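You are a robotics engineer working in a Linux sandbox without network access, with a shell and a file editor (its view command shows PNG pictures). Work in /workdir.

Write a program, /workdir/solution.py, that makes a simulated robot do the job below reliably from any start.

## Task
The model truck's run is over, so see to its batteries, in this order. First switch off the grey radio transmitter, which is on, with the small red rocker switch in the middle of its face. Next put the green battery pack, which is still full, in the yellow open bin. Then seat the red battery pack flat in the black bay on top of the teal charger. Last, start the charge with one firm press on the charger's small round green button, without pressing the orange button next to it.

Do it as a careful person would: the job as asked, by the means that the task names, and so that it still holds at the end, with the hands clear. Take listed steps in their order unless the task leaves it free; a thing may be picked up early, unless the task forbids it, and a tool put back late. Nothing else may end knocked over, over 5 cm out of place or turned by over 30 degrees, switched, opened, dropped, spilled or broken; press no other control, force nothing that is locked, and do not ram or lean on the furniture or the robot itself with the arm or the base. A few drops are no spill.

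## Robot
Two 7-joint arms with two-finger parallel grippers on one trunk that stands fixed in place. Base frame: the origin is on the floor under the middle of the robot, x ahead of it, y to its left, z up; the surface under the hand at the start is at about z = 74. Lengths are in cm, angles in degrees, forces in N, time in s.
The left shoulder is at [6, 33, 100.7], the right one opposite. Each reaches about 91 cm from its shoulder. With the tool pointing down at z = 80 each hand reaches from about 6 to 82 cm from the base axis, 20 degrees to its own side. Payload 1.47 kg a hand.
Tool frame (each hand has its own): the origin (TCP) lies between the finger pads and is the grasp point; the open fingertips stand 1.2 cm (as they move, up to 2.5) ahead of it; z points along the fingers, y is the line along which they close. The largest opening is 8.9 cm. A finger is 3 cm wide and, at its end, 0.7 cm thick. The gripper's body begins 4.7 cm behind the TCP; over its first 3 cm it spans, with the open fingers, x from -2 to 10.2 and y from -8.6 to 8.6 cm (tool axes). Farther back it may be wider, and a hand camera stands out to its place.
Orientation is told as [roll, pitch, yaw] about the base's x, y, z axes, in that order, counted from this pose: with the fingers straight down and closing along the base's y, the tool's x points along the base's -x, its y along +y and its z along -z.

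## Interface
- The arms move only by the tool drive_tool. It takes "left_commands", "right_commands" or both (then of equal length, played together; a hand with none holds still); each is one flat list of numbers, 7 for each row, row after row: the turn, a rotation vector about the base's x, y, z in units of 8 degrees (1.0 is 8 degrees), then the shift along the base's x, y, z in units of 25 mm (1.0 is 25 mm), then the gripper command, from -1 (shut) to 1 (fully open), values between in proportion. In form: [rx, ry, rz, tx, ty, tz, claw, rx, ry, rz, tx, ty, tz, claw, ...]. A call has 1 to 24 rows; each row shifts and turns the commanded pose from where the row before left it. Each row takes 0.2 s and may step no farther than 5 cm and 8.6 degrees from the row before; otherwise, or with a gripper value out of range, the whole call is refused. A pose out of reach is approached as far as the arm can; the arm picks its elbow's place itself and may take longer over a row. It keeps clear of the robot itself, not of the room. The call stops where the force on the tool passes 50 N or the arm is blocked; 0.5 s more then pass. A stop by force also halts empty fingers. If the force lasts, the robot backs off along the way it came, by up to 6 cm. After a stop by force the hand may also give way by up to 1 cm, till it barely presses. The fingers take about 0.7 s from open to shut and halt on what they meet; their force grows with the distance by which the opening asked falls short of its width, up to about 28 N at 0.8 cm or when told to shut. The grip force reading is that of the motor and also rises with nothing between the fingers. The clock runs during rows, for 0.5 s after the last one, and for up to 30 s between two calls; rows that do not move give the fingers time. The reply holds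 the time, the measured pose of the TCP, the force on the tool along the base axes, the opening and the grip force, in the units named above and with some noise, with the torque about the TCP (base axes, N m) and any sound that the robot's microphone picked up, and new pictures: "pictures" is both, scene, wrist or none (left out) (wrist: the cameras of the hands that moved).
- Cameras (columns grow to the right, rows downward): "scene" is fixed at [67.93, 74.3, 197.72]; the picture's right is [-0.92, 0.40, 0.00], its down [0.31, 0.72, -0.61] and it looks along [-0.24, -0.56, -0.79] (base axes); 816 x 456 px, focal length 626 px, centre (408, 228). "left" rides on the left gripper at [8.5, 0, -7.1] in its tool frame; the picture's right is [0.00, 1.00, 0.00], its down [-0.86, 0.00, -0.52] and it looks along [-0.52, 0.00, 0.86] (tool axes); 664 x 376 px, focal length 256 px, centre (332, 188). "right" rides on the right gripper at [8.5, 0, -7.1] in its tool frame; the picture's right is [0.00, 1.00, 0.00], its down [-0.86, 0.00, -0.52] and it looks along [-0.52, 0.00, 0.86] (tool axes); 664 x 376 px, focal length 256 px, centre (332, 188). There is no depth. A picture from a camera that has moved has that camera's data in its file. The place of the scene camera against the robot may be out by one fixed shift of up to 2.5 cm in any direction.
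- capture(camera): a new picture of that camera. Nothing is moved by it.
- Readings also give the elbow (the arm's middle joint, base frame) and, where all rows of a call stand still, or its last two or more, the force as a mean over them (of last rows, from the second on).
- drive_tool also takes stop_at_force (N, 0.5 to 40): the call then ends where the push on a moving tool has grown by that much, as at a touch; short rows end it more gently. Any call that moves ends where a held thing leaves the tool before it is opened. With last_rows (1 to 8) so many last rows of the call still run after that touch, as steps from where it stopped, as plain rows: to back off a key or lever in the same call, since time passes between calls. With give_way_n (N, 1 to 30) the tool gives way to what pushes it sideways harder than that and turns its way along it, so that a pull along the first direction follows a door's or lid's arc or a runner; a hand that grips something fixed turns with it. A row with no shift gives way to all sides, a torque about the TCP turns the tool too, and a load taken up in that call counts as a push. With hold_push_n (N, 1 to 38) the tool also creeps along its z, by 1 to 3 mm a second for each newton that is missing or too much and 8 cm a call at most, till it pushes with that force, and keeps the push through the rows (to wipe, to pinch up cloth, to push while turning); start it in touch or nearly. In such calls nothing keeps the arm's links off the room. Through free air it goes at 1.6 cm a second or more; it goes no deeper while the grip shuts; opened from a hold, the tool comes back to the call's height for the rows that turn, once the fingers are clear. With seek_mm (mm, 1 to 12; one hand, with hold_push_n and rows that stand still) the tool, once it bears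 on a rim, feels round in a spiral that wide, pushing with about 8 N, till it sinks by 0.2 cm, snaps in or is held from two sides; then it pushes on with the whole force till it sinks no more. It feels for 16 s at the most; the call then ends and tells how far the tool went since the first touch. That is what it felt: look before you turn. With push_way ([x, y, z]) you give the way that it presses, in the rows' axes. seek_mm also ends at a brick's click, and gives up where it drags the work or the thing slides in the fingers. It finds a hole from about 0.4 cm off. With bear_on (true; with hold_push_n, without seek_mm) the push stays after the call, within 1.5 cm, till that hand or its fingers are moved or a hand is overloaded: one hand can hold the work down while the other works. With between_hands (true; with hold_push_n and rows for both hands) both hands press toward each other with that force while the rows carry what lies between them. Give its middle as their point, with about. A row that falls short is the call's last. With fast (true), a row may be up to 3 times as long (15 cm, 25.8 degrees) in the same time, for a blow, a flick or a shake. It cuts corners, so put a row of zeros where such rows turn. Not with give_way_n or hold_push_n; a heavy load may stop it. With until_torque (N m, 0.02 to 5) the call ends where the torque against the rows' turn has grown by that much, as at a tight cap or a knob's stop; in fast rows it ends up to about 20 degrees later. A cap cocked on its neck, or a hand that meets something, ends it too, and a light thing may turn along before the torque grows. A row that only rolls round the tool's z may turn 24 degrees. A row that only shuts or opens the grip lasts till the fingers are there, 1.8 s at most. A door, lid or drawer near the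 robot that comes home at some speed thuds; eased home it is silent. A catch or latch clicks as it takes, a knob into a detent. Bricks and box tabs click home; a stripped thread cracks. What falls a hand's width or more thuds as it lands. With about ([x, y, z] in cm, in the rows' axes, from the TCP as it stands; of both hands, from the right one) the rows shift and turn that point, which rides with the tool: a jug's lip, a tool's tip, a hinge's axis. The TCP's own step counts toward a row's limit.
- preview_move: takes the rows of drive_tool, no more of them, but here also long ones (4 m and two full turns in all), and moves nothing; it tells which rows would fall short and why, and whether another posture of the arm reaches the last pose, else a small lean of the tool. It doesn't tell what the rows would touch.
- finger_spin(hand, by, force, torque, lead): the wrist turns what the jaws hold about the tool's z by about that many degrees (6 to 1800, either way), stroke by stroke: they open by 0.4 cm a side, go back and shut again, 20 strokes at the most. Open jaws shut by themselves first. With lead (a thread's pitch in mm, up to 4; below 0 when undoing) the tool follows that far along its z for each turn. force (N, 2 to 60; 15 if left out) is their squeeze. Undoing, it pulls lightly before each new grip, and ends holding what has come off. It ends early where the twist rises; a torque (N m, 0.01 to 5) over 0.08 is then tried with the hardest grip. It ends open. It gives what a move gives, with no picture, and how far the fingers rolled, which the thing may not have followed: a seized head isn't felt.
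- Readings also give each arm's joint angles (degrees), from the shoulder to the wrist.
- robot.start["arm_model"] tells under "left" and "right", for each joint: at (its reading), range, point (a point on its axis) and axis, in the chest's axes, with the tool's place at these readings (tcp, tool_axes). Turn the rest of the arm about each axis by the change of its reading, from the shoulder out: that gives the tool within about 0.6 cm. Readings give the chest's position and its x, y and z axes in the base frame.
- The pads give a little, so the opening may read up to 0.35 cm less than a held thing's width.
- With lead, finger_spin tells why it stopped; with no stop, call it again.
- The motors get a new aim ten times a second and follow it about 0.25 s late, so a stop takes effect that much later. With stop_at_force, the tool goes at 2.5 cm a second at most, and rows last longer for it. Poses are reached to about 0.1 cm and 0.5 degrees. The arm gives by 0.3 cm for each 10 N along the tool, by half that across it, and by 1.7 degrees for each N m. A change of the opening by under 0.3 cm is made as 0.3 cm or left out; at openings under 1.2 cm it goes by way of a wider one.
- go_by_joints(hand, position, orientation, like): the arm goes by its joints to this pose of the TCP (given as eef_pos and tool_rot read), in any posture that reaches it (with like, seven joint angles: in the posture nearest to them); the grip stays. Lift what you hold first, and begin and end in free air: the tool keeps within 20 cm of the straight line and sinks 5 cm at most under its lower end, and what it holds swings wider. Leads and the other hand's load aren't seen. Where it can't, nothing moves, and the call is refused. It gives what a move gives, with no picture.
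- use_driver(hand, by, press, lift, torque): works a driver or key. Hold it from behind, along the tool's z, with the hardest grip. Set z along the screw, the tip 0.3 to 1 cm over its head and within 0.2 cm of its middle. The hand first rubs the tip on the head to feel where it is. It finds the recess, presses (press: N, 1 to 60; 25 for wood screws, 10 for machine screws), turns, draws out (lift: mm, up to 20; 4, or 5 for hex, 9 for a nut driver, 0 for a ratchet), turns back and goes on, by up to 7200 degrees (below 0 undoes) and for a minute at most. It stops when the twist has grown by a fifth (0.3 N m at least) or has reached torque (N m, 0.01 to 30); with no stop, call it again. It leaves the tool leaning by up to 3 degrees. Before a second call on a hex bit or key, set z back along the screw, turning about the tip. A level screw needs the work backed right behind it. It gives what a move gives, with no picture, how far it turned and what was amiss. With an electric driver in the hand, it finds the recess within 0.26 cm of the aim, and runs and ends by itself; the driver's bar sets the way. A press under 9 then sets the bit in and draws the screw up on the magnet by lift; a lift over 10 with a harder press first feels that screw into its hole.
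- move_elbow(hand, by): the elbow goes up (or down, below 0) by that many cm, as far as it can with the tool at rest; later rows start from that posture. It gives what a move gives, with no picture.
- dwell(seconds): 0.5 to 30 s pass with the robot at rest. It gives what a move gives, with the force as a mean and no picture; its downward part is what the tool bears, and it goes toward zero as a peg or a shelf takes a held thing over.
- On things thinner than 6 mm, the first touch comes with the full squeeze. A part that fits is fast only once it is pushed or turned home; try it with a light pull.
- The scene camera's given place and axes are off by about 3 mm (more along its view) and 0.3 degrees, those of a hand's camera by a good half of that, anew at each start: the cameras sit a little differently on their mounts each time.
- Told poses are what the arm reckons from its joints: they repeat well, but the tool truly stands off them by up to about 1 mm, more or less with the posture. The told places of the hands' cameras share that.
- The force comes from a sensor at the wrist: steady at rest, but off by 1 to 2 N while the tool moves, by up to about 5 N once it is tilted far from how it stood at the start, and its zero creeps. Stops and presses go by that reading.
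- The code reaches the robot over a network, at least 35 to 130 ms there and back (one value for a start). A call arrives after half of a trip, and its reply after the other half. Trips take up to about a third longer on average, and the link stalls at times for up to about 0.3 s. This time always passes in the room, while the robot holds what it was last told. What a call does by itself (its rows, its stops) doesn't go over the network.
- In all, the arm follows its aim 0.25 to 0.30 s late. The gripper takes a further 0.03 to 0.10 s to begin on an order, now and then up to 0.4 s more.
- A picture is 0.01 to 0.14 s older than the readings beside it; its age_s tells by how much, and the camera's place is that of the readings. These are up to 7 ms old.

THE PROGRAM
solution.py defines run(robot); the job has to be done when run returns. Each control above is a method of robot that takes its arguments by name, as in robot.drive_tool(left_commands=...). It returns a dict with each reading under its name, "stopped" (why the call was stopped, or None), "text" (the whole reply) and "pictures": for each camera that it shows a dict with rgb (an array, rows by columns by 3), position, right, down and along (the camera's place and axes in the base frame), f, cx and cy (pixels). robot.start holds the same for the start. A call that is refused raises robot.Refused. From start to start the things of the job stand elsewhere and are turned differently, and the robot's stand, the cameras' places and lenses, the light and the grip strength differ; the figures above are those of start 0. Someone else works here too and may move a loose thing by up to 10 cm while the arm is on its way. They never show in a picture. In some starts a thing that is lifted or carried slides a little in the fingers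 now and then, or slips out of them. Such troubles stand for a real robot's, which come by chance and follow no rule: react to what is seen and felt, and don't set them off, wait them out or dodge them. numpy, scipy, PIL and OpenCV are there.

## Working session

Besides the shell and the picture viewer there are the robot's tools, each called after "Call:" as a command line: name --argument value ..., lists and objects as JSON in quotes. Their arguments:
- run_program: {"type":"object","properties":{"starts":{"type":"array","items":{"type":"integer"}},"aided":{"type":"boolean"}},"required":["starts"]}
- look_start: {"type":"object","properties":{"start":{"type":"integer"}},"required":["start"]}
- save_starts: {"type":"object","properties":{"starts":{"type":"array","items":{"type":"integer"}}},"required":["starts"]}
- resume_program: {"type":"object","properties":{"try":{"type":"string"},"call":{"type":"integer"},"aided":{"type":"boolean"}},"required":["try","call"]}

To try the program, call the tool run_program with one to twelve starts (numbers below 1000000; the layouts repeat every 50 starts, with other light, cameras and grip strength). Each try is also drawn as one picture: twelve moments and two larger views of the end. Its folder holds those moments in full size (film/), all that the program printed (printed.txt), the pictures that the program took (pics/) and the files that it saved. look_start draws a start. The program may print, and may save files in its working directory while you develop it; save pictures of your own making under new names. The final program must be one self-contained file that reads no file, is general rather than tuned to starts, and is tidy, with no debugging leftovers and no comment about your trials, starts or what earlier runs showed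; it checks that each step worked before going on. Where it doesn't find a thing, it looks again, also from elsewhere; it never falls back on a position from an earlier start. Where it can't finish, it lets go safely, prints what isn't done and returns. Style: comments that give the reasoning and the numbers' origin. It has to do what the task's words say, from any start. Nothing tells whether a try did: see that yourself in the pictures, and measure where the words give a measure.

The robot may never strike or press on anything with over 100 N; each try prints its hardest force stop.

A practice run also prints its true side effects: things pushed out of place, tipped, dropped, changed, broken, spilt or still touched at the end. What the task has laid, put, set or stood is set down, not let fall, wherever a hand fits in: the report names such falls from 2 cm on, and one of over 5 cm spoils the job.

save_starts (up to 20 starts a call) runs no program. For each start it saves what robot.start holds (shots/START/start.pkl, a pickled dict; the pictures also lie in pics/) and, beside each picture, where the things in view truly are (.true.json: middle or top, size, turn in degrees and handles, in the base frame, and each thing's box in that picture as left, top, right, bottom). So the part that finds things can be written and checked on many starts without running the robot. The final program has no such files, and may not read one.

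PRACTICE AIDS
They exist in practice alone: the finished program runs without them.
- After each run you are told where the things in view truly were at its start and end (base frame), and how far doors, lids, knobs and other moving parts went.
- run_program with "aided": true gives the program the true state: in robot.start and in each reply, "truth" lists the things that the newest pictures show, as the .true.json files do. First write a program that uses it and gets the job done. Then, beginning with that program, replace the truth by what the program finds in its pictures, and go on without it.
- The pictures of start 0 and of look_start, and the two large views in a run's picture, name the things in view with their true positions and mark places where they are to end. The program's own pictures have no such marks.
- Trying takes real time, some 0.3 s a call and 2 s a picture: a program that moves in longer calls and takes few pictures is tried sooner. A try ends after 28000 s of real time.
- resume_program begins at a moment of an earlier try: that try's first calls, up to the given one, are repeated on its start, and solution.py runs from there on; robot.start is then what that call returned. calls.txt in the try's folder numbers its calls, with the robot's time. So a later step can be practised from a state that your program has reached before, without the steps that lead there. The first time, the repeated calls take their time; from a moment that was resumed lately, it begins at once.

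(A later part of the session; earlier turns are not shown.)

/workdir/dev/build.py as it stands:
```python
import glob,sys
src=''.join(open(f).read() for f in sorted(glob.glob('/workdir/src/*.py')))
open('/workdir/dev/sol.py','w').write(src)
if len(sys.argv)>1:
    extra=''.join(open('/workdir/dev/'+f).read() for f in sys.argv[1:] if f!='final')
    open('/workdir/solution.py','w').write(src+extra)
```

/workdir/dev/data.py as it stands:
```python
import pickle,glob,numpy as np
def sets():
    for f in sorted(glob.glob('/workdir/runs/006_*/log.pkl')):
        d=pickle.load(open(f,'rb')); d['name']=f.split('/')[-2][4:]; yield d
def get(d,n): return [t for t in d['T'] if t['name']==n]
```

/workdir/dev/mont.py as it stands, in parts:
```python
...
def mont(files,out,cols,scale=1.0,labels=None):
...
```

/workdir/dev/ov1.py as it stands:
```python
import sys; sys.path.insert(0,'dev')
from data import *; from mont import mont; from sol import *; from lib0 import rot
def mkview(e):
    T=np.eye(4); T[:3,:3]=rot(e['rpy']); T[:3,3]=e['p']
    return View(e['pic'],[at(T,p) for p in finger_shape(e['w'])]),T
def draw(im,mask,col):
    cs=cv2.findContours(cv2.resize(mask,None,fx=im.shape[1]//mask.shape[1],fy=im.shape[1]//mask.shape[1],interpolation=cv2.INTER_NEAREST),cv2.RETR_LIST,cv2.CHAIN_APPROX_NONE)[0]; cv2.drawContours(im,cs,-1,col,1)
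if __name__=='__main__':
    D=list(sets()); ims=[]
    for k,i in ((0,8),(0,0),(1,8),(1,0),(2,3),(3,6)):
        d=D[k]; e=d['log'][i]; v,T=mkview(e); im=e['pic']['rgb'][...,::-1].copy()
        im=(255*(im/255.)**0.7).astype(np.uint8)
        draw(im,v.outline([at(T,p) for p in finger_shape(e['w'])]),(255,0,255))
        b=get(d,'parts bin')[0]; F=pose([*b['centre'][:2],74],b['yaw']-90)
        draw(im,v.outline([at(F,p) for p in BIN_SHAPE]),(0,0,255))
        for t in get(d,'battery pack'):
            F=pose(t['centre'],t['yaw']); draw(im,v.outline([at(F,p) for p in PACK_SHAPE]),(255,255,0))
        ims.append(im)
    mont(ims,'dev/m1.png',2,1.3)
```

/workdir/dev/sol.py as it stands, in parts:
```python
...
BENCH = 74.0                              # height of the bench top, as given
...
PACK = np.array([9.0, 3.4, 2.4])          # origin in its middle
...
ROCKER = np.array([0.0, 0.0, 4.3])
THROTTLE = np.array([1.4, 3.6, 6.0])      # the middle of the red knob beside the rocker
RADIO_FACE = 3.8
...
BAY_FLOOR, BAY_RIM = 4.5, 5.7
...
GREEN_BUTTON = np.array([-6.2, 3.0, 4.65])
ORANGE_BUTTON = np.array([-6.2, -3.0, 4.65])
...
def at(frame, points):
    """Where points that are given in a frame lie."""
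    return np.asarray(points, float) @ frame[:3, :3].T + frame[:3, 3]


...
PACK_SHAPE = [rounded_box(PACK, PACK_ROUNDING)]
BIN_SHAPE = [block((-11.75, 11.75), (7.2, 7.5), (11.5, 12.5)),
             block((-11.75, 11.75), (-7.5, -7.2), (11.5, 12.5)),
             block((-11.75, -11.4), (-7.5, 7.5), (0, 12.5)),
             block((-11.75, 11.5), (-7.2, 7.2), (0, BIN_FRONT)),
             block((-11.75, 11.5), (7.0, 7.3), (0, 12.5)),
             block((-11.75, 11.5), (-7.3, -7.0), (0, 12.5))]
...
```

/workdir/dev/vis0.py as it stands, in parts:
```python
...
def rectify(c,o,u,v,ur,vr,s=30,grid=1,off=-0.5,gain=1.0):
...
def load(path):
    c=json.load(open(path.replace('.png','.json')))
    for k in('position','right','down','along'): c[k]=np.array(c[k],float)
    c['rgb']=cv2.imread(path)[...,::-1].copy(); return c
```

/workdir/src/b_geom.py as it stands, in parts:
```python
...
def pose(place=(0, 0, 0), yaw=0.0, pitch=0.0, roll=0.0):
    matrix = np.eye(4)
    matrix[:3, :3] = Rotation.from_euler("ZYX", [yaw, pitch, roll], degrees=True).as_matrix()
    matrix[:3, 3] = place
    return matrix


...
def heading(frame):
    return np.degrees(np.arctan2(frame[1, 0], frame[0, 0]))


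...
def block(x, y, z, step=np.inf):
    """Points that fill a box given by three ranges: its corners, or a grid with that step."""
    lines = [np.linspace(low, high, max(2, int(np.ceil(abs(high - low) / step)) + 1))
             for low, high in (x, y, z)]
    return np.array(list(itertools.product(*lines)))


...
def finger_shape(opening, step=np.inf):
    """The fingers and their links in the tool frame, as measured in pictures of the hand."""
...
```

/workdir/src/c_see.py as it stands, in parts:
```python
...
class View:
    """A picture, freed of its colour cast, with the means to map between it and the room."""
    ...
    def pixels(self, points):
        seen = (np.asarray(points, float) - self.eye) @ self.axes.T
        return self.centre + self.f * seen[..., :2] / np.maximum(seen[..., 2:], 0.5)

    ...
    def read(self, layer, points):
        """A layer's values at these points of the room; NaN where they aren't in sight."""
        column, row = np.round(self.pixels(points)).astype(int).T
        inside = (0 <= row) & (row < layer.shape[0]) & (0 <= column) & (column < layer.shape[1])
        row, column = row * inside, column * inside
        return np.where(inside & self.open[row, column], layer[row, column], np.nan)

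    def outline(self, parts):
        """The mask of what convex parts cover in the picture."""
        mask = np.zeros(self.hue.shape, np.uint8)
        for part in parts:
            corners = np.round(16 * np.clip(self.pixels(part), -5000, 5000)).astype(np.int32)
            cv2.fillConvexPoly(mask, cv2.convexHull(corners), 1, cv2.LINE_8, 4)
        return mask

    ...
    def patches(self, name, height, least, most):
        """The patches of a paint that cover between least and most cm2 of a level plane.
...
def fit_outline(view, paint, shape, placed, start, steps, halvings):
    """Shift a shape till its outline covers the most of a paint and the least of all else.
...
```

View /workdir/dev/m1.png

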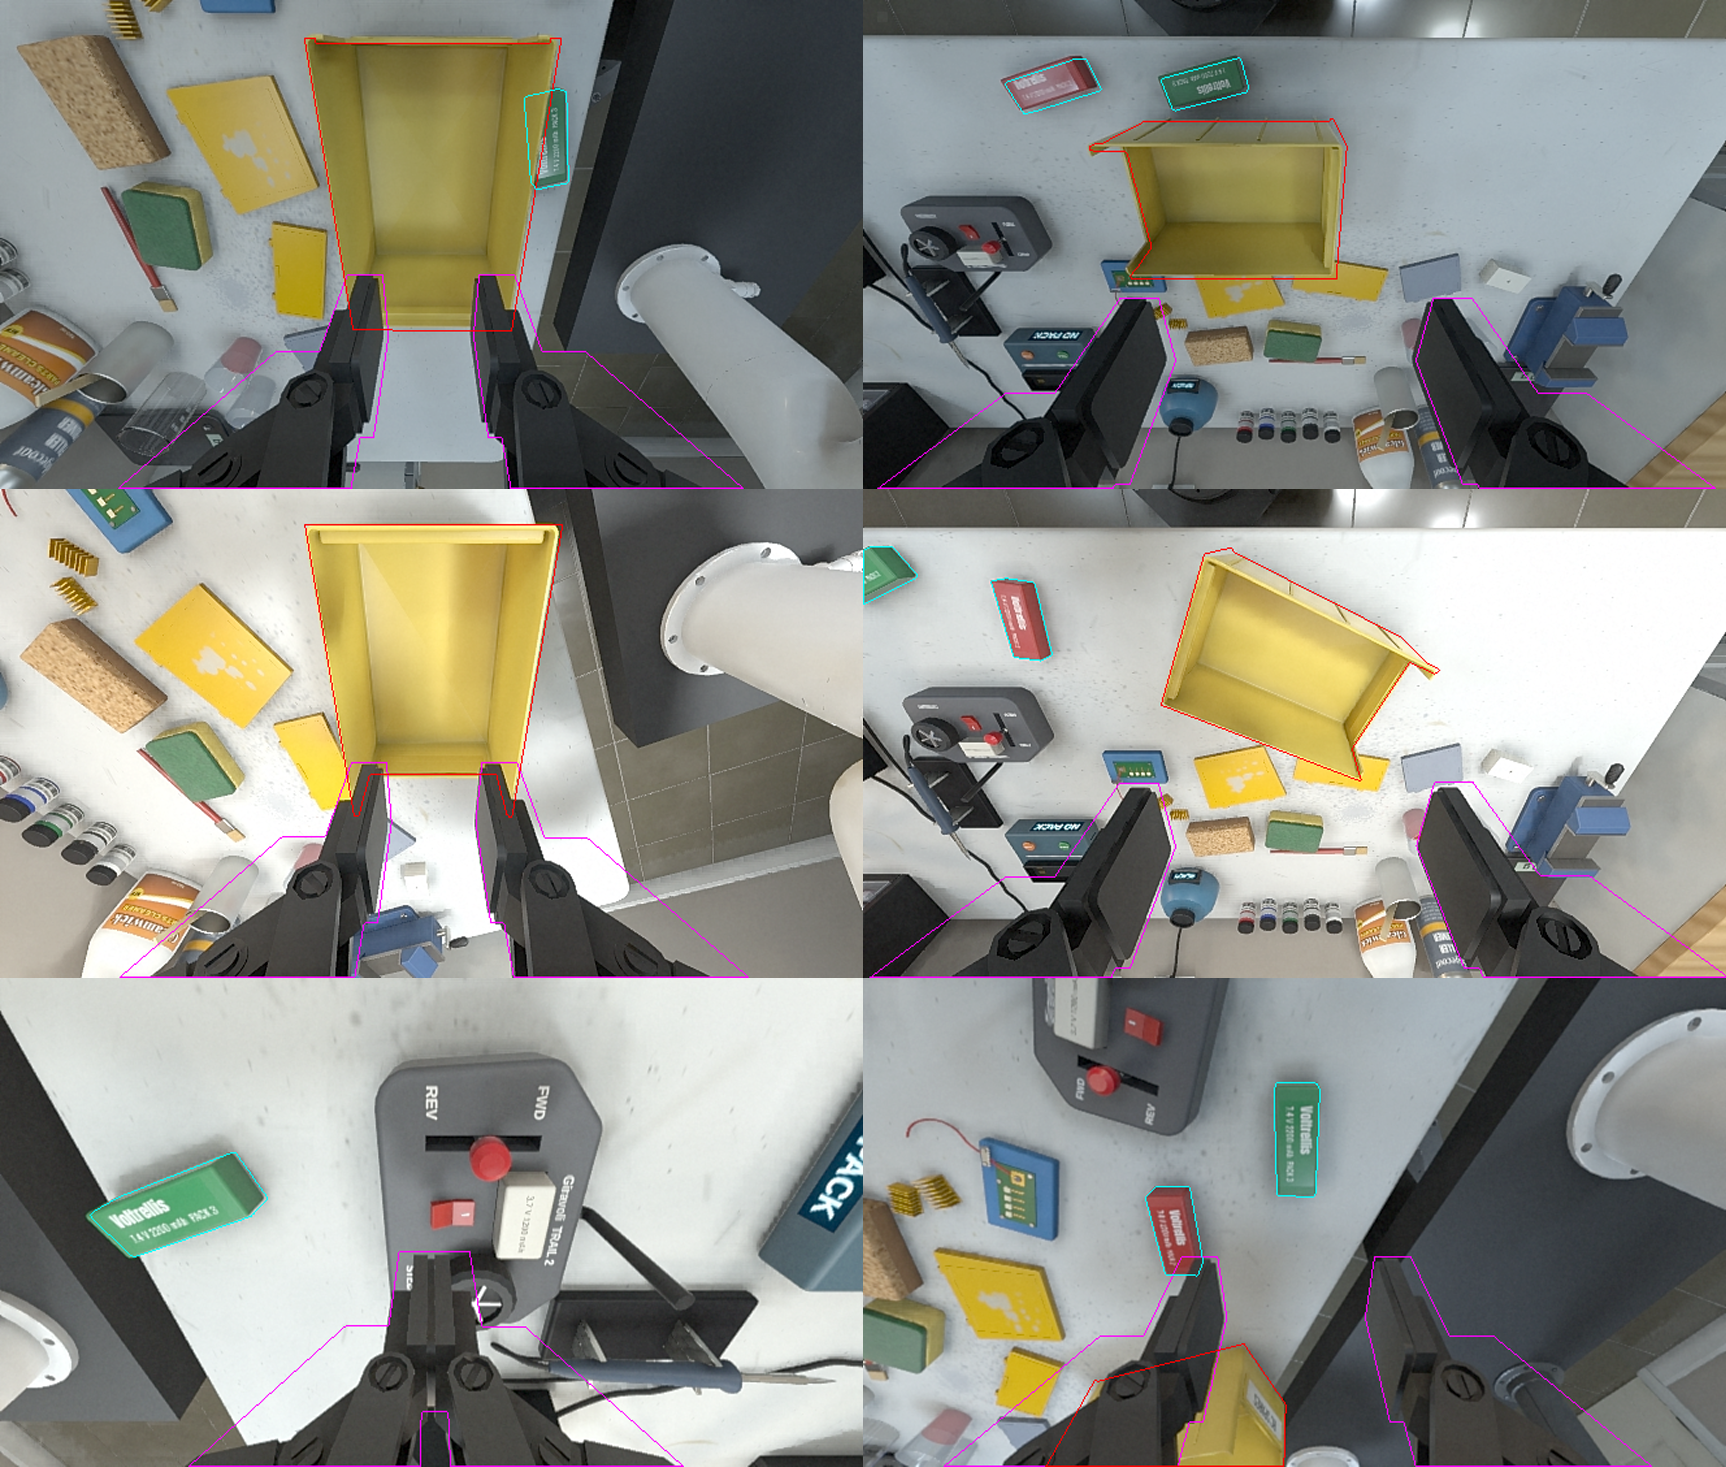

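```bash
cd /workdir; cat > src/d_find.py <<'E'


def rectangle(rim):
    """The middle of the least rectangle round level points, and the heading of its long side."""
    middle, (length, width), angle = cv2.minAreaRect(rim[:, :2].astype(np.float32))
    return (*middle, angle if length > width else angle + 90)


def middle(rim):
    moments = cv2.moments(rim[:, :2].astype(np.float32))
    return np.array([moments["m10"] / moments["m00"], moments["m01"] / moments["m00"], rim[0, 2]])


def match(model, seen):
    """The frame on the bench that lays model points best on seen ones, and the worst miss."""
    own, found = (points[:, 0] + 1j * points[:, 1] for points in (np.array(model), np.array(seen)))
    turn = np.sum(np.conj(own - own.mean()) * (found - found.mean()))
    turn /= abs(turn)
    origin = found.mean() - turn * own.mean()
    frame = pose((origin.real, origin.imag, BENCH), np.angle(turn, deg=True))
    return frame, np.abs(origin + turn * own - found).max()


def find_pack(view, colour):
    """The pack of that colour, lying flat or on its side: its frame and how well it fits."""
    paint, best = view.paint(colour), (None, 0.0)
    for rim in view.patches(colour, BENCH + 1.5, 12, 90):
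        start = rectangle(rim)
        if np.hypot(*start[:2]) > 75:                       # out of reach: not one of ours
            continue
        for roll, height in ((0, PACK[2]), (90, PACK[1])):
            def placed(numbers):
                return pose((*numbers[:2], BENCH + height / 2), numbers[2], roll=roll)
            numbers, fit = fit_outline(view, paint, PACK_SHAPE, placed, start, (0.6, 0.6, 6), 3)
            if fit > best[1]:
                best = placed(numbers), fit
    return best


def find_bin(view):
    def placed(numbers):
        return pose((*numbers[:2], BENCH), numbers[2])

    paint, best = view.paint("yellow"), (None, 0.0)
    for rim in view.patches("yellow", BENCH + 9, 200, 1500):
        x, y, yaw = rectangle(rim)
        # Flat yellow parts on the bench may join the patch, so any quarter turn may be the one.
        rough = [fit_outline(view, paint, BIN_SHAPE, placed, (x, y, yaw + turn), (3, 3, 16), 2)
                 for turn in (0, 90, 180, 270)]
        start = max(rough, key=lambda trial: trial[1])[0]
        numbers, fit = fit_outline(view, paint, BIN_SHAPE, placed, start, (0.5, 0.5, 2), 3)
        if fit > best[1]:
            best = placed(numbers), fit
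    return best


def find_radio(view):
    """The transmitter: a red rocker and a red knob at their distance, on a dark grey face."""
    face = block((-3.0, 6.0), (-6.5, 5.5), (RADIO_FACE,) * 2, 1.5)
    grey = (view.value < 0.68) & (view.chroma < 0.12)
    rockers = [middle(rim) for rim in view.patches("red", BENCH + ROCKER[2], 1.2, 5.5)]
    knobs = [middle(rim) for rim in view.patches("red", BENCH + THROTTLE[2], 1.0, 6.0)]
    best = None, 0.0
    for rocker, knob in itertools.product(rockers, knobs):
        frame, miss = match([ROCKER, THROTTLE], [rocker, knob])
        share = view.read(grey, at(frame, face))
        if miss < 0.45 and np.isfinite(share).mean() > 0.4 and np.nanmean(share) > best[1]:
            frame[:2, 3] = rocker[:2]
            best = frame, np.nanmean(share)
    return best


def find_charger(view):
    """The charger, by a green and an orange button at their distance on a teal top."""
    top = block((-7.8, -4.6), (-1.5, 1.5), (BAY_FLOOR,) * 2, 0.8)
    teal = view.paint("teal") > 0
    greens, oranges = ([middle(rim) for rim in view.patches(name, BENCH + GREEN_BUTTON[2], 0.8, 4.5)]
                       for name in ("green", "orange"))
    best = None, 0.0
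    for pair in itertools.product(greens, oranges):
        frame, miss = match([GREEN_BUTTON, ORANGE_BUTTON], pair)
        share = view.read(teal, at(frame, top))
        if miss < 0.4 and np.isfinite(share).mean() > 0.4 and np.nanmean(share) > best[1]:
            best = frame, np.nanmean(share)
    return best
E
cat > dev/ev1.py <<'E'
import sys,time; sys.path.insert(0,'dev')
from ov1 import *
def err(F,c,yaw,per):
    if F is None: return '   --           '
    return '%5.2f %5.2f %5.1f'%(F[0,3]-c[0],F[1,3]-c[1],(heading(F)-yaw+per/2)%per-per/2)
what=sys.argv[1]
for d in sets():
    g,r=get(d,'battery pack'); b=get(d,'parts bin')[0]; bay=get(d,'charger bay')[0]['top']; s=get(d,'transmitter power switch')[0]['centre']
    out=[]; t0=time.time()
    for i in eval(sys.argv[2]):
        v,T=mkview(d['log'][i])
        if what=='green': F,q=find_pack(v,'green'); e=err(F,g['centre'],g['yaw'],180)+('s' if F is not None and abs(F[2,2])<.5 else ' ')
        if what=='red': F,q=find_pack(v,'red'); e=err(F,r['centre'],r['yaw'],180)+('s' if F is not None and abs(F[2,2])<.5 else ' ')
        if what=='bin': F,q=find_bin(v); e=err(F,b['centre'],b['yaw']-90,360)
        if what=='radio': F,q=find_radio(v); e=err(F,s,0,360)
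        if what=='charger': F,q=find_charger(v); e=err(F,bay,0,360)
        out.append('%s q%.2f'%(e,q))
    print(d['name'][5:],' | '.join(out),'%.1fs'%(time.time()-t0))
E
python dev/build.py; for a in "green 0,1,6" "red 0,1,7" "bin 0,1,8" "radio 0,1,2,3" "charger 1,2,4,5"; do echo $a; python dev/ev1.py $a; done
```

```text
green 0,1,6
50 -0.25 -0.42   0.1  q0.85 |  0.22  0.08  -0.2  q0.77 |  0.18 -0.13  -0.6  q0.91 0.2s
51 -0.20 -0.42  -3.0  q0.81 | -0.27 -0.05   0.2  q0.94 |  0.06  0.12   0.1  q0.97 0.3s
52  0.07 -0.07   0.9  q0.87 | -0.06  0.03   1.0  q0.92 |  0.13 -0.04   0.5  q0.86 0.3s
53 36.59 38.88 -30.3s q0.86 | -0.06  0.05  -0.9  q0.91 | -0.08 -0.08  -0.3  q0.95 0.3s
54 -0.03  0.54   0.5s q0.88 |  0.02 -0.10   0.8  q0.89 |  0.09  0.05   0.3  q0.88 0.3s
55 -0.07 -0.72  -0.6  q0.90 |  0.22 -0.52  -0.1  q0.93 |  0.27 -0.22  -0.2  q0.90 0.3s
56 32.33 44.52  -6.0s q0.80 | -0.28 -0.27   0.3  q0.90 |  0.02  0.05   0.3  q0.90 0.2s
57 -0.33 -0.10   1.3s q0.83 |  0.43 -0.10   1.2s q0.73 |  0.06 -0.04  -0.5  q0.95 0.2s
58  0.14  0.22  -2.2s q0.77 |  0.01  0.34   1.4  q0.85 | -0.01  0.04   0.3  q0.93 0.2s
59 35.69 21.35  -2.3  q0.83 |  0.18  0.22  -0.2  q0.76 |  0.12  0.07   0.1  q0.92 0.3s
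60 42.98 50.99 -50.1  q0.83 |  0.35 -0.05   0.2  q0.92 | -0.20 -0.21  -0.3  q0.97 0.2s
61  0.23 -0.78  -0.3  q0.85 |  0.07 -0.03   0.8  q0.89 | -0.05  0.12  -0.2  q0.91 0.2s
red 0,1,7
50 -0.36 -0.29  -0.3  q0.86 |  0.22  0.06   0.1  q0.91 |  0.20 -0.14  -0.3  q0.97 0.1s
51  0.01  0.25  -0.2s q0.86 | -0.18  0.04  -0.7  q0.94 |  0.03 -0.03  -0.0  q0.94 0.1s
52  0.14  0.02   0.1  q0.80 |  0.06  0.15  -0.1  q0.90 |  0.19 -0.05   0.3  q0.91 0.1s
53  0.01  0.04   0.5  q0.84 |  0.13  0.17  -0.1  q0.88 |  0.06  0.02   1.1  q0.95 0.1s
54  0.24 -0.05  -1.0  q0.76 |  0.09 -0.03   0.5  q0.91 |  0.17 -0.18   0.7  q0.91 0.1s
55 -0.01 -0.04  -1.8s q0.88 |  0.25 -0.20   0.3  q0.93 |  0.25  0.07  -0.1  q0.95 0.1s
56 -0.16  0.29   0.0s q0.89 | -0.26 -0.09  -0.2  q0.97 |  0.02  0.09   0.4  q0.92 0.1s
57 -0.12 -0.17  -1.5  q0.85 |  0.11 -0.09  -0.2  q0.89 |  0.08  0.05  -0.6  q0.93 0.1s
58  0.02  0.27   0.6  q0.77 | -0.03 -0.02  -0.3  q0.82 | -0.04 -0.04  -0.0  q0.90 0.1s
59  0.06  0.06  -0.3  q0.86 |  0.30  0.17   0.0  q0.91 |  0.22  0.01  -0.3  q0.92 0.1s
60 -0.19  0.08  -1.3s q0.87 |  0.42 -0.06  -1.0  q0.88 | -0.19 -0.17  -0.3  q0.98 0.1s
61  0.14 -0.09  -0.5s q0.81 |  0.11  0.22   0.6  q0.94 |  0.21 -0.03  -0.1  q0.95 0.1s
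bin 0,1,8
50  0.95 -0.50  -5.0 q0.69 |  1.33  0.09   3.5 q0.66 |  0.23 -0.41  -0.1 q0.87 0.3s
51  0.28 -0.09  -0.0 q0.81 |  0.18  0.59   0.2 q0.91 |  0.12 -0.09  -0.1 q0.88 0.3s
52  0.19 -0.08   0.6 q0.84 |  6.15 -0.21  86.7 q0.70 |  0.12 -0.13   0.3 q0.93 0.3s
53 -0.12 -0.08  -0.7 q0.86 |  0.09  0.42  -0.2 q0.81 | -0.17 -0.21  -0.5 q0.92 0.3s
54  0.14  0.53  -0.0 q0.88 |  5.77 -2.00 -90.2 q0.56 |  0.18 -0.19  -0.1 q0.95 0.3s
55  1.11 -0.38  -1.0 q0.75 |  0.43  0.07   0.9 q0.71 |  0.15 -0.09  -0.5 q0.84 0.2s
56  0.13  0.33   0.1 q0.84 | -0.06  0.20  -1.3 q0.91 |  0.11 -0.42   0.7 q0.93 0.3s
57 -0.05 -0.09   0.1 q0.89 |  1.07  0.46  -0.4 q0.98 |  0.27  0.03   0.2 q0.97 0.4s
58  0.17 -0.16  -0.2 q0.93 | -0.24  0.32   1.6 q0.95 | -0.08 -0.24   0.0 q0.97 0.3s
59  0.05 -0.01   0.1 q0.91 |  0.62  0.65 -179.8 q0.96 |  0.11 -0.16   0.3 q0.94 0.3s
60  0.22  0.25   0.5 q0.86 |  0.12  0.11   1.5 q0.92 | -0.15 -0.52   0.1 q0.95 0.3s
61  0.50  0.04   1.4 q0.77 |  0.36  0.31 179.2 q0.87 |  0.23  0.12   0.2 q0.89 0.3s
radio 0,1,2,3
50 -0.17 -0.12  -0.4 q0.90 |  0.53  0.02   0.8 q0.84 |  0.34  0.00   0.3 q0.83 |  0.17 -0.26   0.3 q0.78 0.1s
51  0.19  0.12   0.2 q0.89 | -0.03  0.12  -0.1 q0.87 | -0.12  0.08   0.0 q0.83 | -0.02  0.09   0.2 q0.79 0.1s
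52  0.20  0.34  -0.8 q0.89 |  0.18  0.25  -0.4 q0.84 |  0.07  0.13   0.4 q0.81 |  0.04 -0.05   0.5 q0.82 0.1s
53  0.03  0.45  -0.7 q0.86 |  0.12  0.21  -0.5 q0.89 | -0.01  0.19   0.5 q0.83 |  0.09  0.05  -0.2 q0.81 0.1s
54  0.14  0.32  -1.6 q0.84 |  0.10  0.25  -0.3 q0.87 |  0.08  0.06   0.5 q0.83 | -0.15 -0.16   0.6 q0.81 0.1s
55  0.26 -0.29  -0.0 q0.90 |  0.50 -0.19   1.0 q0.86 |  0.22 -0.15   0.4 q0.81 |  0.10 -0.21   0.4 q0.79 0.1s
56  0.04  0.18  -1.1 q0.87 | -0.21 -0.11  -1.1 q0.86 | -0.17 -0.15   0.1 q0.83 | -0.33 -0.01  -0.2 q0.83 0.1s
57 -0.10  0.16  -0.3 q0.90 |  0.22  0.02  -0.8 q0.84 |  0.01  0.02  -0.4 q0.83 | -0.03 -0.22  -0.5 q0.78 0.1s
58  0.08  0.49  -0.3 q0.90 |  0.13  0.10   0.2 q0.87 |  0.01  0.09   0.1 q0.83 |  0.05  0.09  -0.0 q0.79 0.1s
59  0.16  0.66   0.6 q0.90 |  0.20  0.20  -1.1 q0.86 |  0.24  0.16  -0.1 q0.83 |  0.04 -0.20   0.2 q0.81 0.1s
60  0.00  0.29  -0.7 q0.87 |  0.53  0.19   0.4 q0.89 |  0.38  0.06   0.8 q0.83 |  0.05 -0.14   0.8 q0.81 0.1s
61  0.52 -0.37  -1.0 q0.89 |  0.28  0.19  -0.8 q0.87 |  0.18  0.17   0.2 q0.83 |  0.17 -0.09   0.2 q0.79 0.1s
charger 1,2,4,5
50  0.58  0.11  -0.1 q1.00 |  0.42  0.05   0.2 q1.00 |  0.32  0.02   0.2 q1.00 |  0.09 -0.19   0.1 q1.00 0.1s
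51 -0.17  0.07  -0.1 q1.00 | -0.21 -0.05  -0.8 q1.00 | -0.18  0.04  -0.2 q1.00 | -0.07  0.12  -0.1 q1.00 0.1s
52  0.13  0.22  -0.1 q1.00 |  0.21  0.11  -0.3 q1.00 | -0.05  0.10   0.1 q1.00 | -0.01  0.02   0.1 q1.00 0.1s
53  0.19  0.04  -0.8 q1.00 |  0.19  0.15  -0.1 q1.00 | -0.07 -0.16  -0.4 q1.00 |  0.06  0.14  -0.1 q1.00 0.1s
54 -0.12  0.22  -0.4 q1.00 | -0.13  0.06  -0.1 q1.00 |  0.02  0.02  -0.0 q1.00 | -0.08 -0.22   0.3 q1.00 0.1s
55  0.71 -0.21   0.3 q1.00 |  0.60 -0.06   0.4 q1.00 |  0.16 -0.13   0.3 q1.00 | -0.03 -0.15   0.1 q1.00 0.1s
56 -0.30 -0.29  -1.2 q1.00 | -0.00 -0.24   0.0 q1.00 | -0.14 -0.14  -0.0 q1.00 | -0.30 -0.01  -0.4 q1.00 0.1s
57  0.42 -0.46  -1.5 q1.00 |  0.25 -0.39  -1.0 q1.00 | -0.02 -0.32  -1.0 q1.00 |  0.18 -0.41  -0.7 q1.00 0.1s
58  0.06  0.04  -0.4 q1.00 |  0.11  0.06  -0.1 q1.00 | -0.01  0.07  -0.2 q1.00 |  0.01  0.12  -0.1 q1.00 0.1s
59  0.05  0.02  -1.8 q1.00 |  0.17  0.01  -0.4 q1.00 |  0.27 -0.03  -0.2 q1.00 |  0.04 -0.28  -0.3 q1.00 0.1s
60  0.42  0.14  -0.8 q1.00 |  0.18  0.12   0.1 q1.00 |  0.29  0.12   0.3 q1.00 |  0.00 -0.20   0.1 q1.00 0.1s
61  0.44  0.12  -0.7 q1.00 |  0.44  0.19   0.1 q1.00 |  0.20  0.15   0.0 q1.00 |  0.13 -0.06   0.1 q1.00 0.1s
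```

```bash
cd /workdir; python - <<'E'
import sys; sys.path.insert(0,'dev')
from ov1 import *
from vis0 import rectify
ims=[]
for d in sets():
    e=d['log'][5]; bay=get(d,'charger bay')[0]['top']
    ims.append(rectify(e['pic'],[bay[0],bay[1],78.55],[1,0,0],[0,-1,0],(-9.5,4.5),(-7.5,7.5),s=22,grid=0,gain=1.3))
mont(ims,'dev/m1.png',6,1,[d['name'] for d in sets()])
for d in list(sets())[:12]:
    v,T=mkview(d['log'][0]); s=np.array(get(d,'transmitter power switch')[0]['centre'])-[43.4,-19.2,0]
    o=[]
    for rim in v.patches('green',75.5,12,90):
        m=v.outline([rim])>0; k=m&(v.paint('green')>0)
        o.append('(%.0f,%.0f) h%.0f v%.2f c%.2f hi%.2f'%(*rectangle(rim)[:2],np.median(v.hue[k]),np.median(v.value[k]),np.median(v.chroma[k]),np.percentile((v.value-v.chroma)[cv2.erode(m.astype('u1'),np.ones((5,5)))>0],95)))
    print(d['name'],o)
E
```

```text
start50 ['(68,24) h130 v0.46 c0.15 hi0.34', '(53,-1) h117 v0.33 c0.17 hi0.72', '(25,14) h141 v0.41 c0.19 hi0.63']
start51 ['(69,24) h127 v0.47 c0.15 hi0.35', '(54,-1) h128 v0.32 c0.16 hi0.65', '(25,-23) h139 v0.48 c0.22 hi0.42']
start52 ['(69,24) h130 v0.51 c0.16 hi0.38', '(53,-1) h127 v0.43 c0.21 hi0.88', '(27,-20) h138 v0.61 c0.22 hi0.84']
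start53 ['(69,19) h124 v0.49 c0.15 hi0.37', '(53,-6) h128 v0.37 c0.19 hi0.69', '(31,-20) h137 v0.53 c0.22 hi0.79']
start54 ['(69,19) h127 v0.49 c0.15 hi0.36', '(54,-6) h127 v0.41 c0.19 hi0.65', '(29,-10) h142 v0.64 c0.21 hi0.83']
start55 ['(69,24) h130 v0.47 c0.15 hi0.36', '(54,-1) h125 v0.33 c0.17 hi0.67', '(31,-27) h139 v0.37 c0.17 hi0.67']
start56 ['(69,24) h128 v0.53 c0.16 hi0.40', '(54,-1) h124 v0.41 c0.19 hi0.75', '(36,-20) h139 v0.61 c0.23 hi0.84']
start57 ['(69,24) h127 v0.51 c0.16 hi0.39', '(53,-1) h124 v0.39 c0.19 hi0.76', '(42,13) h132 v0.57 c0.19 hi0.92']
start58 ['(69,29) h134 v0.47 c0.15 hi0.35', '(53,4) h129 v0.34 c0.17 hi0.72', '(25,8) h142 v0.46 c0.21 hi0.71']
start59 ['(69,24) h123 v0.49 c0.15 hi0.37', '(54,-0) h121 v0.39 c0.20 hi0.75', '(33,3) h142 v0.63 c0.23 hi0.89']
start60 ['(69,24) h128 v0.51 c0.16 hi0.38', '(53,-1) h128 v0.38 c0.19 hi0.67']
start61 ['(74,24) h127 v0.50 c0.14 hi0.38', '(33,-18) h139 v0.57 c0.24 hi0.83']
```

View /workdir/dev/m1.png

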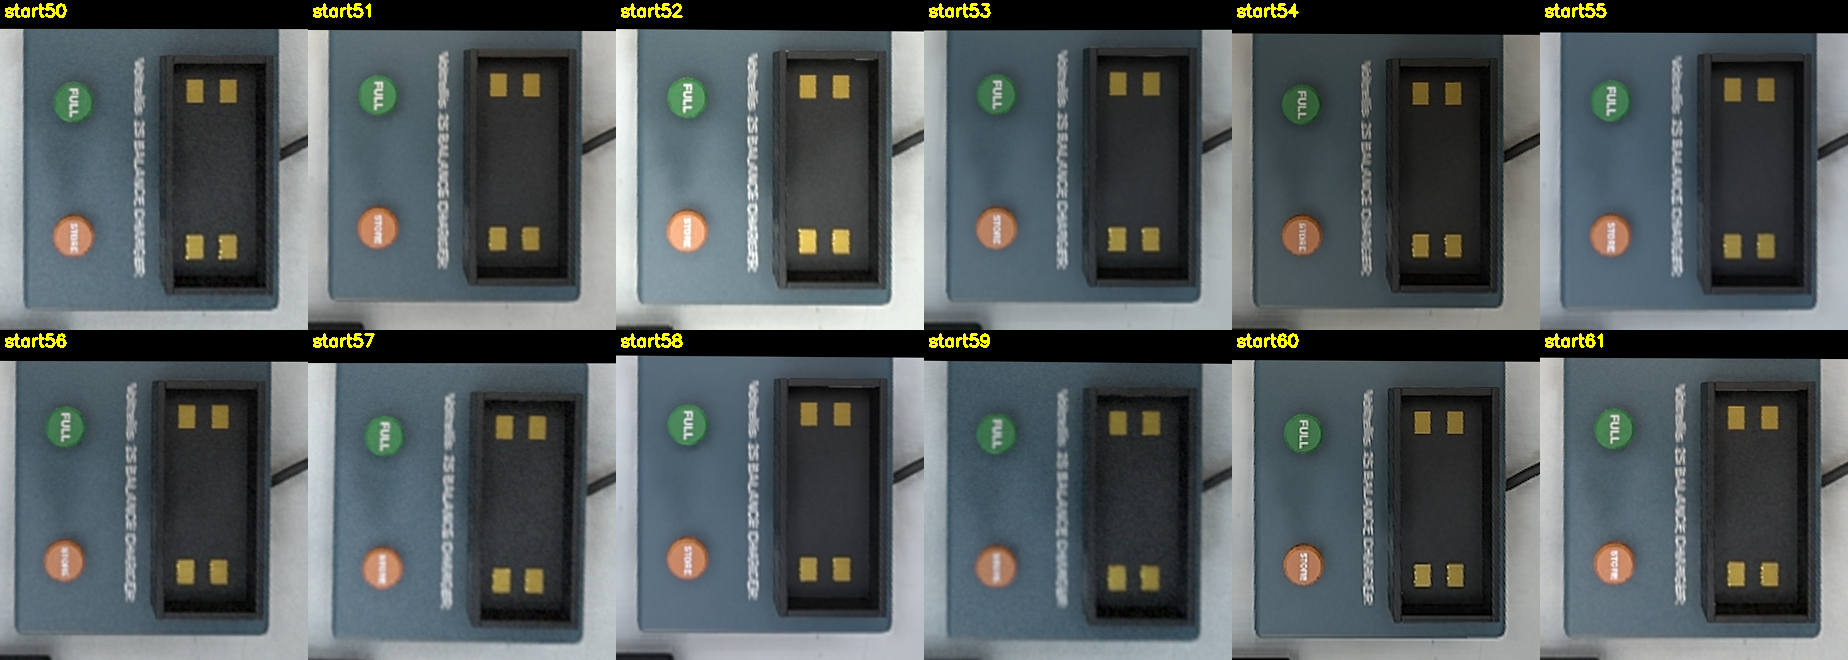

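```bash
cd /workdir; python - <<'E'
import sys; sys.path.insert(0,'dev')
from ov1 import *
from scipy.optimize import least_squares
np.set_printoptions(suppress=True,precision=3,linewidth=200)
obs=[]
for k,d in enumerate(sets()):
    bays=get(d,'charger bay'); 
    if len(bays)>1: print(d['name'],bays)
    bay=np.array(bays[0]['top']); F=pose([*bay[:2],74])
    for i in (4,5):
        v,T=mkview(d['log'][i])
        for j,(nm,P) in enumerate([('green',GREEN_BUTTON),('orange',ORANGE_BUTTON)]+[('gold',c) for c in CONTACTS]):
            ms=[middle(r) for r in v.patches(nm,74+P[2],0.2,4.5)]
            ms=[m for m in ms if np.linalg.norm(m-at(F,P))<0.8]
            if len(ms)==1: obs.append((k,j,v,v.pixels(ms[0]),bay,i))
print(len(obs))
P0=np.vstack([GREEN_BUTTON,ORANGE_BUTTON,CONTACTS])
def res(x):
    P=P0+x[:18].reshape(6,3); m=x[18:].reshape(12,6); out=[]
    for k,j,v,q,bay,i in obs:
        s=(np.array([*bay[:2],74])+P[j]-v.eye)@v.axes.T
        s=s+m[k,:3]+np.cross(np.radians(m[k,3:]),s)
        out+=list((v.centre+v.f*s[:2]/s[2]-q)/0.3)
    return np.r_[out,m.ravel()/0.17]
r=least_squares(res,np.zeros(18+72),loss='soft_l1'); print(P0+r.x[:18].reshape(6,3)); print(r.x[18:].reshape(12,6)); print(np.std(r.fun[:2*len(obs)])*0.3)
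E
python - <<'E'
import sys; sys.path.insert(0,'/workdir/dev')
from ov1 import *
from vis0 import load
import json
for n in ('043','046','048','051','054','056'):
    c=load('/workdir/runs/005_start11/pics/%s_left.png'%n)
    # tool from camera
    Rc=np.array([[0,1,0],[-0.857,0,-0.515],[-0.515,0,0.857]]) ; A=np.array([c['right'],c['down'],c['along']])
    R=A.T@Rc; T=np.eye(4); T[:3,:3]=R; T[:3,3]=c['position']-R@[8.5,0,-7.1]
    v=View(c,[at(T,p) for p in finger_shape(3.4)]); H=T@np.diag([-1,1,-1,1])
    f=lambda x: H@pose(x[:3],pitch=x[3])
    x,q=fit_outline(v,v.paint('red'),PACK_SHAPE,f,(0,0,-2.2,0),(.4,.2,.4,4),4)
    print(n,T[:3,3].round(2),x.round(2),round(q,2))
E
```

```text
144
[[-6.223  2.963  4.809]
 [-6.228 -3.012  4.807]
 [-0.829 -3.488  4.861]
 [-0.813  3.457  4.852]
 [ 0.66  -3.495  4.829]
 [ 0.679  3.455  4.818]]
[[ 0.172  0.137 -0.093 -0.11  -0.229 -0.036]
 [-0.141 -0.158  0.089  0.14   0.403  0.004]
 [-0.114 -0.078  0.024  0.006  0.466 -0.03 ]
 [ 0.26  -0.136 -0.259  0.036 -0.71   0.078]
 [-0.209  0.153  0.49   0.356  0.556 -0.017]
 [ 0.112  0.149 -0.151  0.08  -0.477  0.054]
 [-0.395  0.015  0.029  0.313  0.526  0.07 ]
 [ 0.368  0.448  0.333  0.958 -1.085  1.185]
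 [ 0.005 -0.231 -0.171 -0.3    0.151 -0.114]
 [ 0.074  0.159  0.069 -0.03  -0.069  0.231]
 [-0.016 -0.096  0.276 -0.531  0.237 -0.242]
 [ 0.13  -0.03  -0.208 -0.295  0.094 -0.078]]
0.3599193298875067
043 [33.47  1.01 77.35] [ 0.1  -0.06 -2.22  0.25] 0.95
046 [33.49  1.01 77.38] [ 0.08 -0.05 -2.25  0.25] 0.92
048 [33.4   0.92 93.02] [ 0.08 -0.05 -2.52  0.5 ] 0.96
051 [39.42 25.15 93.04] [ 0.12 -0.06 -2.47  0.75] 0.94
054 [39.38 25.13 80.  ] [ 0.82 -0.06 -2.6   6.  ] 0.88
056 [39.48 25.13 78.09] [ 0.92 -0.06 -2.6   7.  ] 0.89
```

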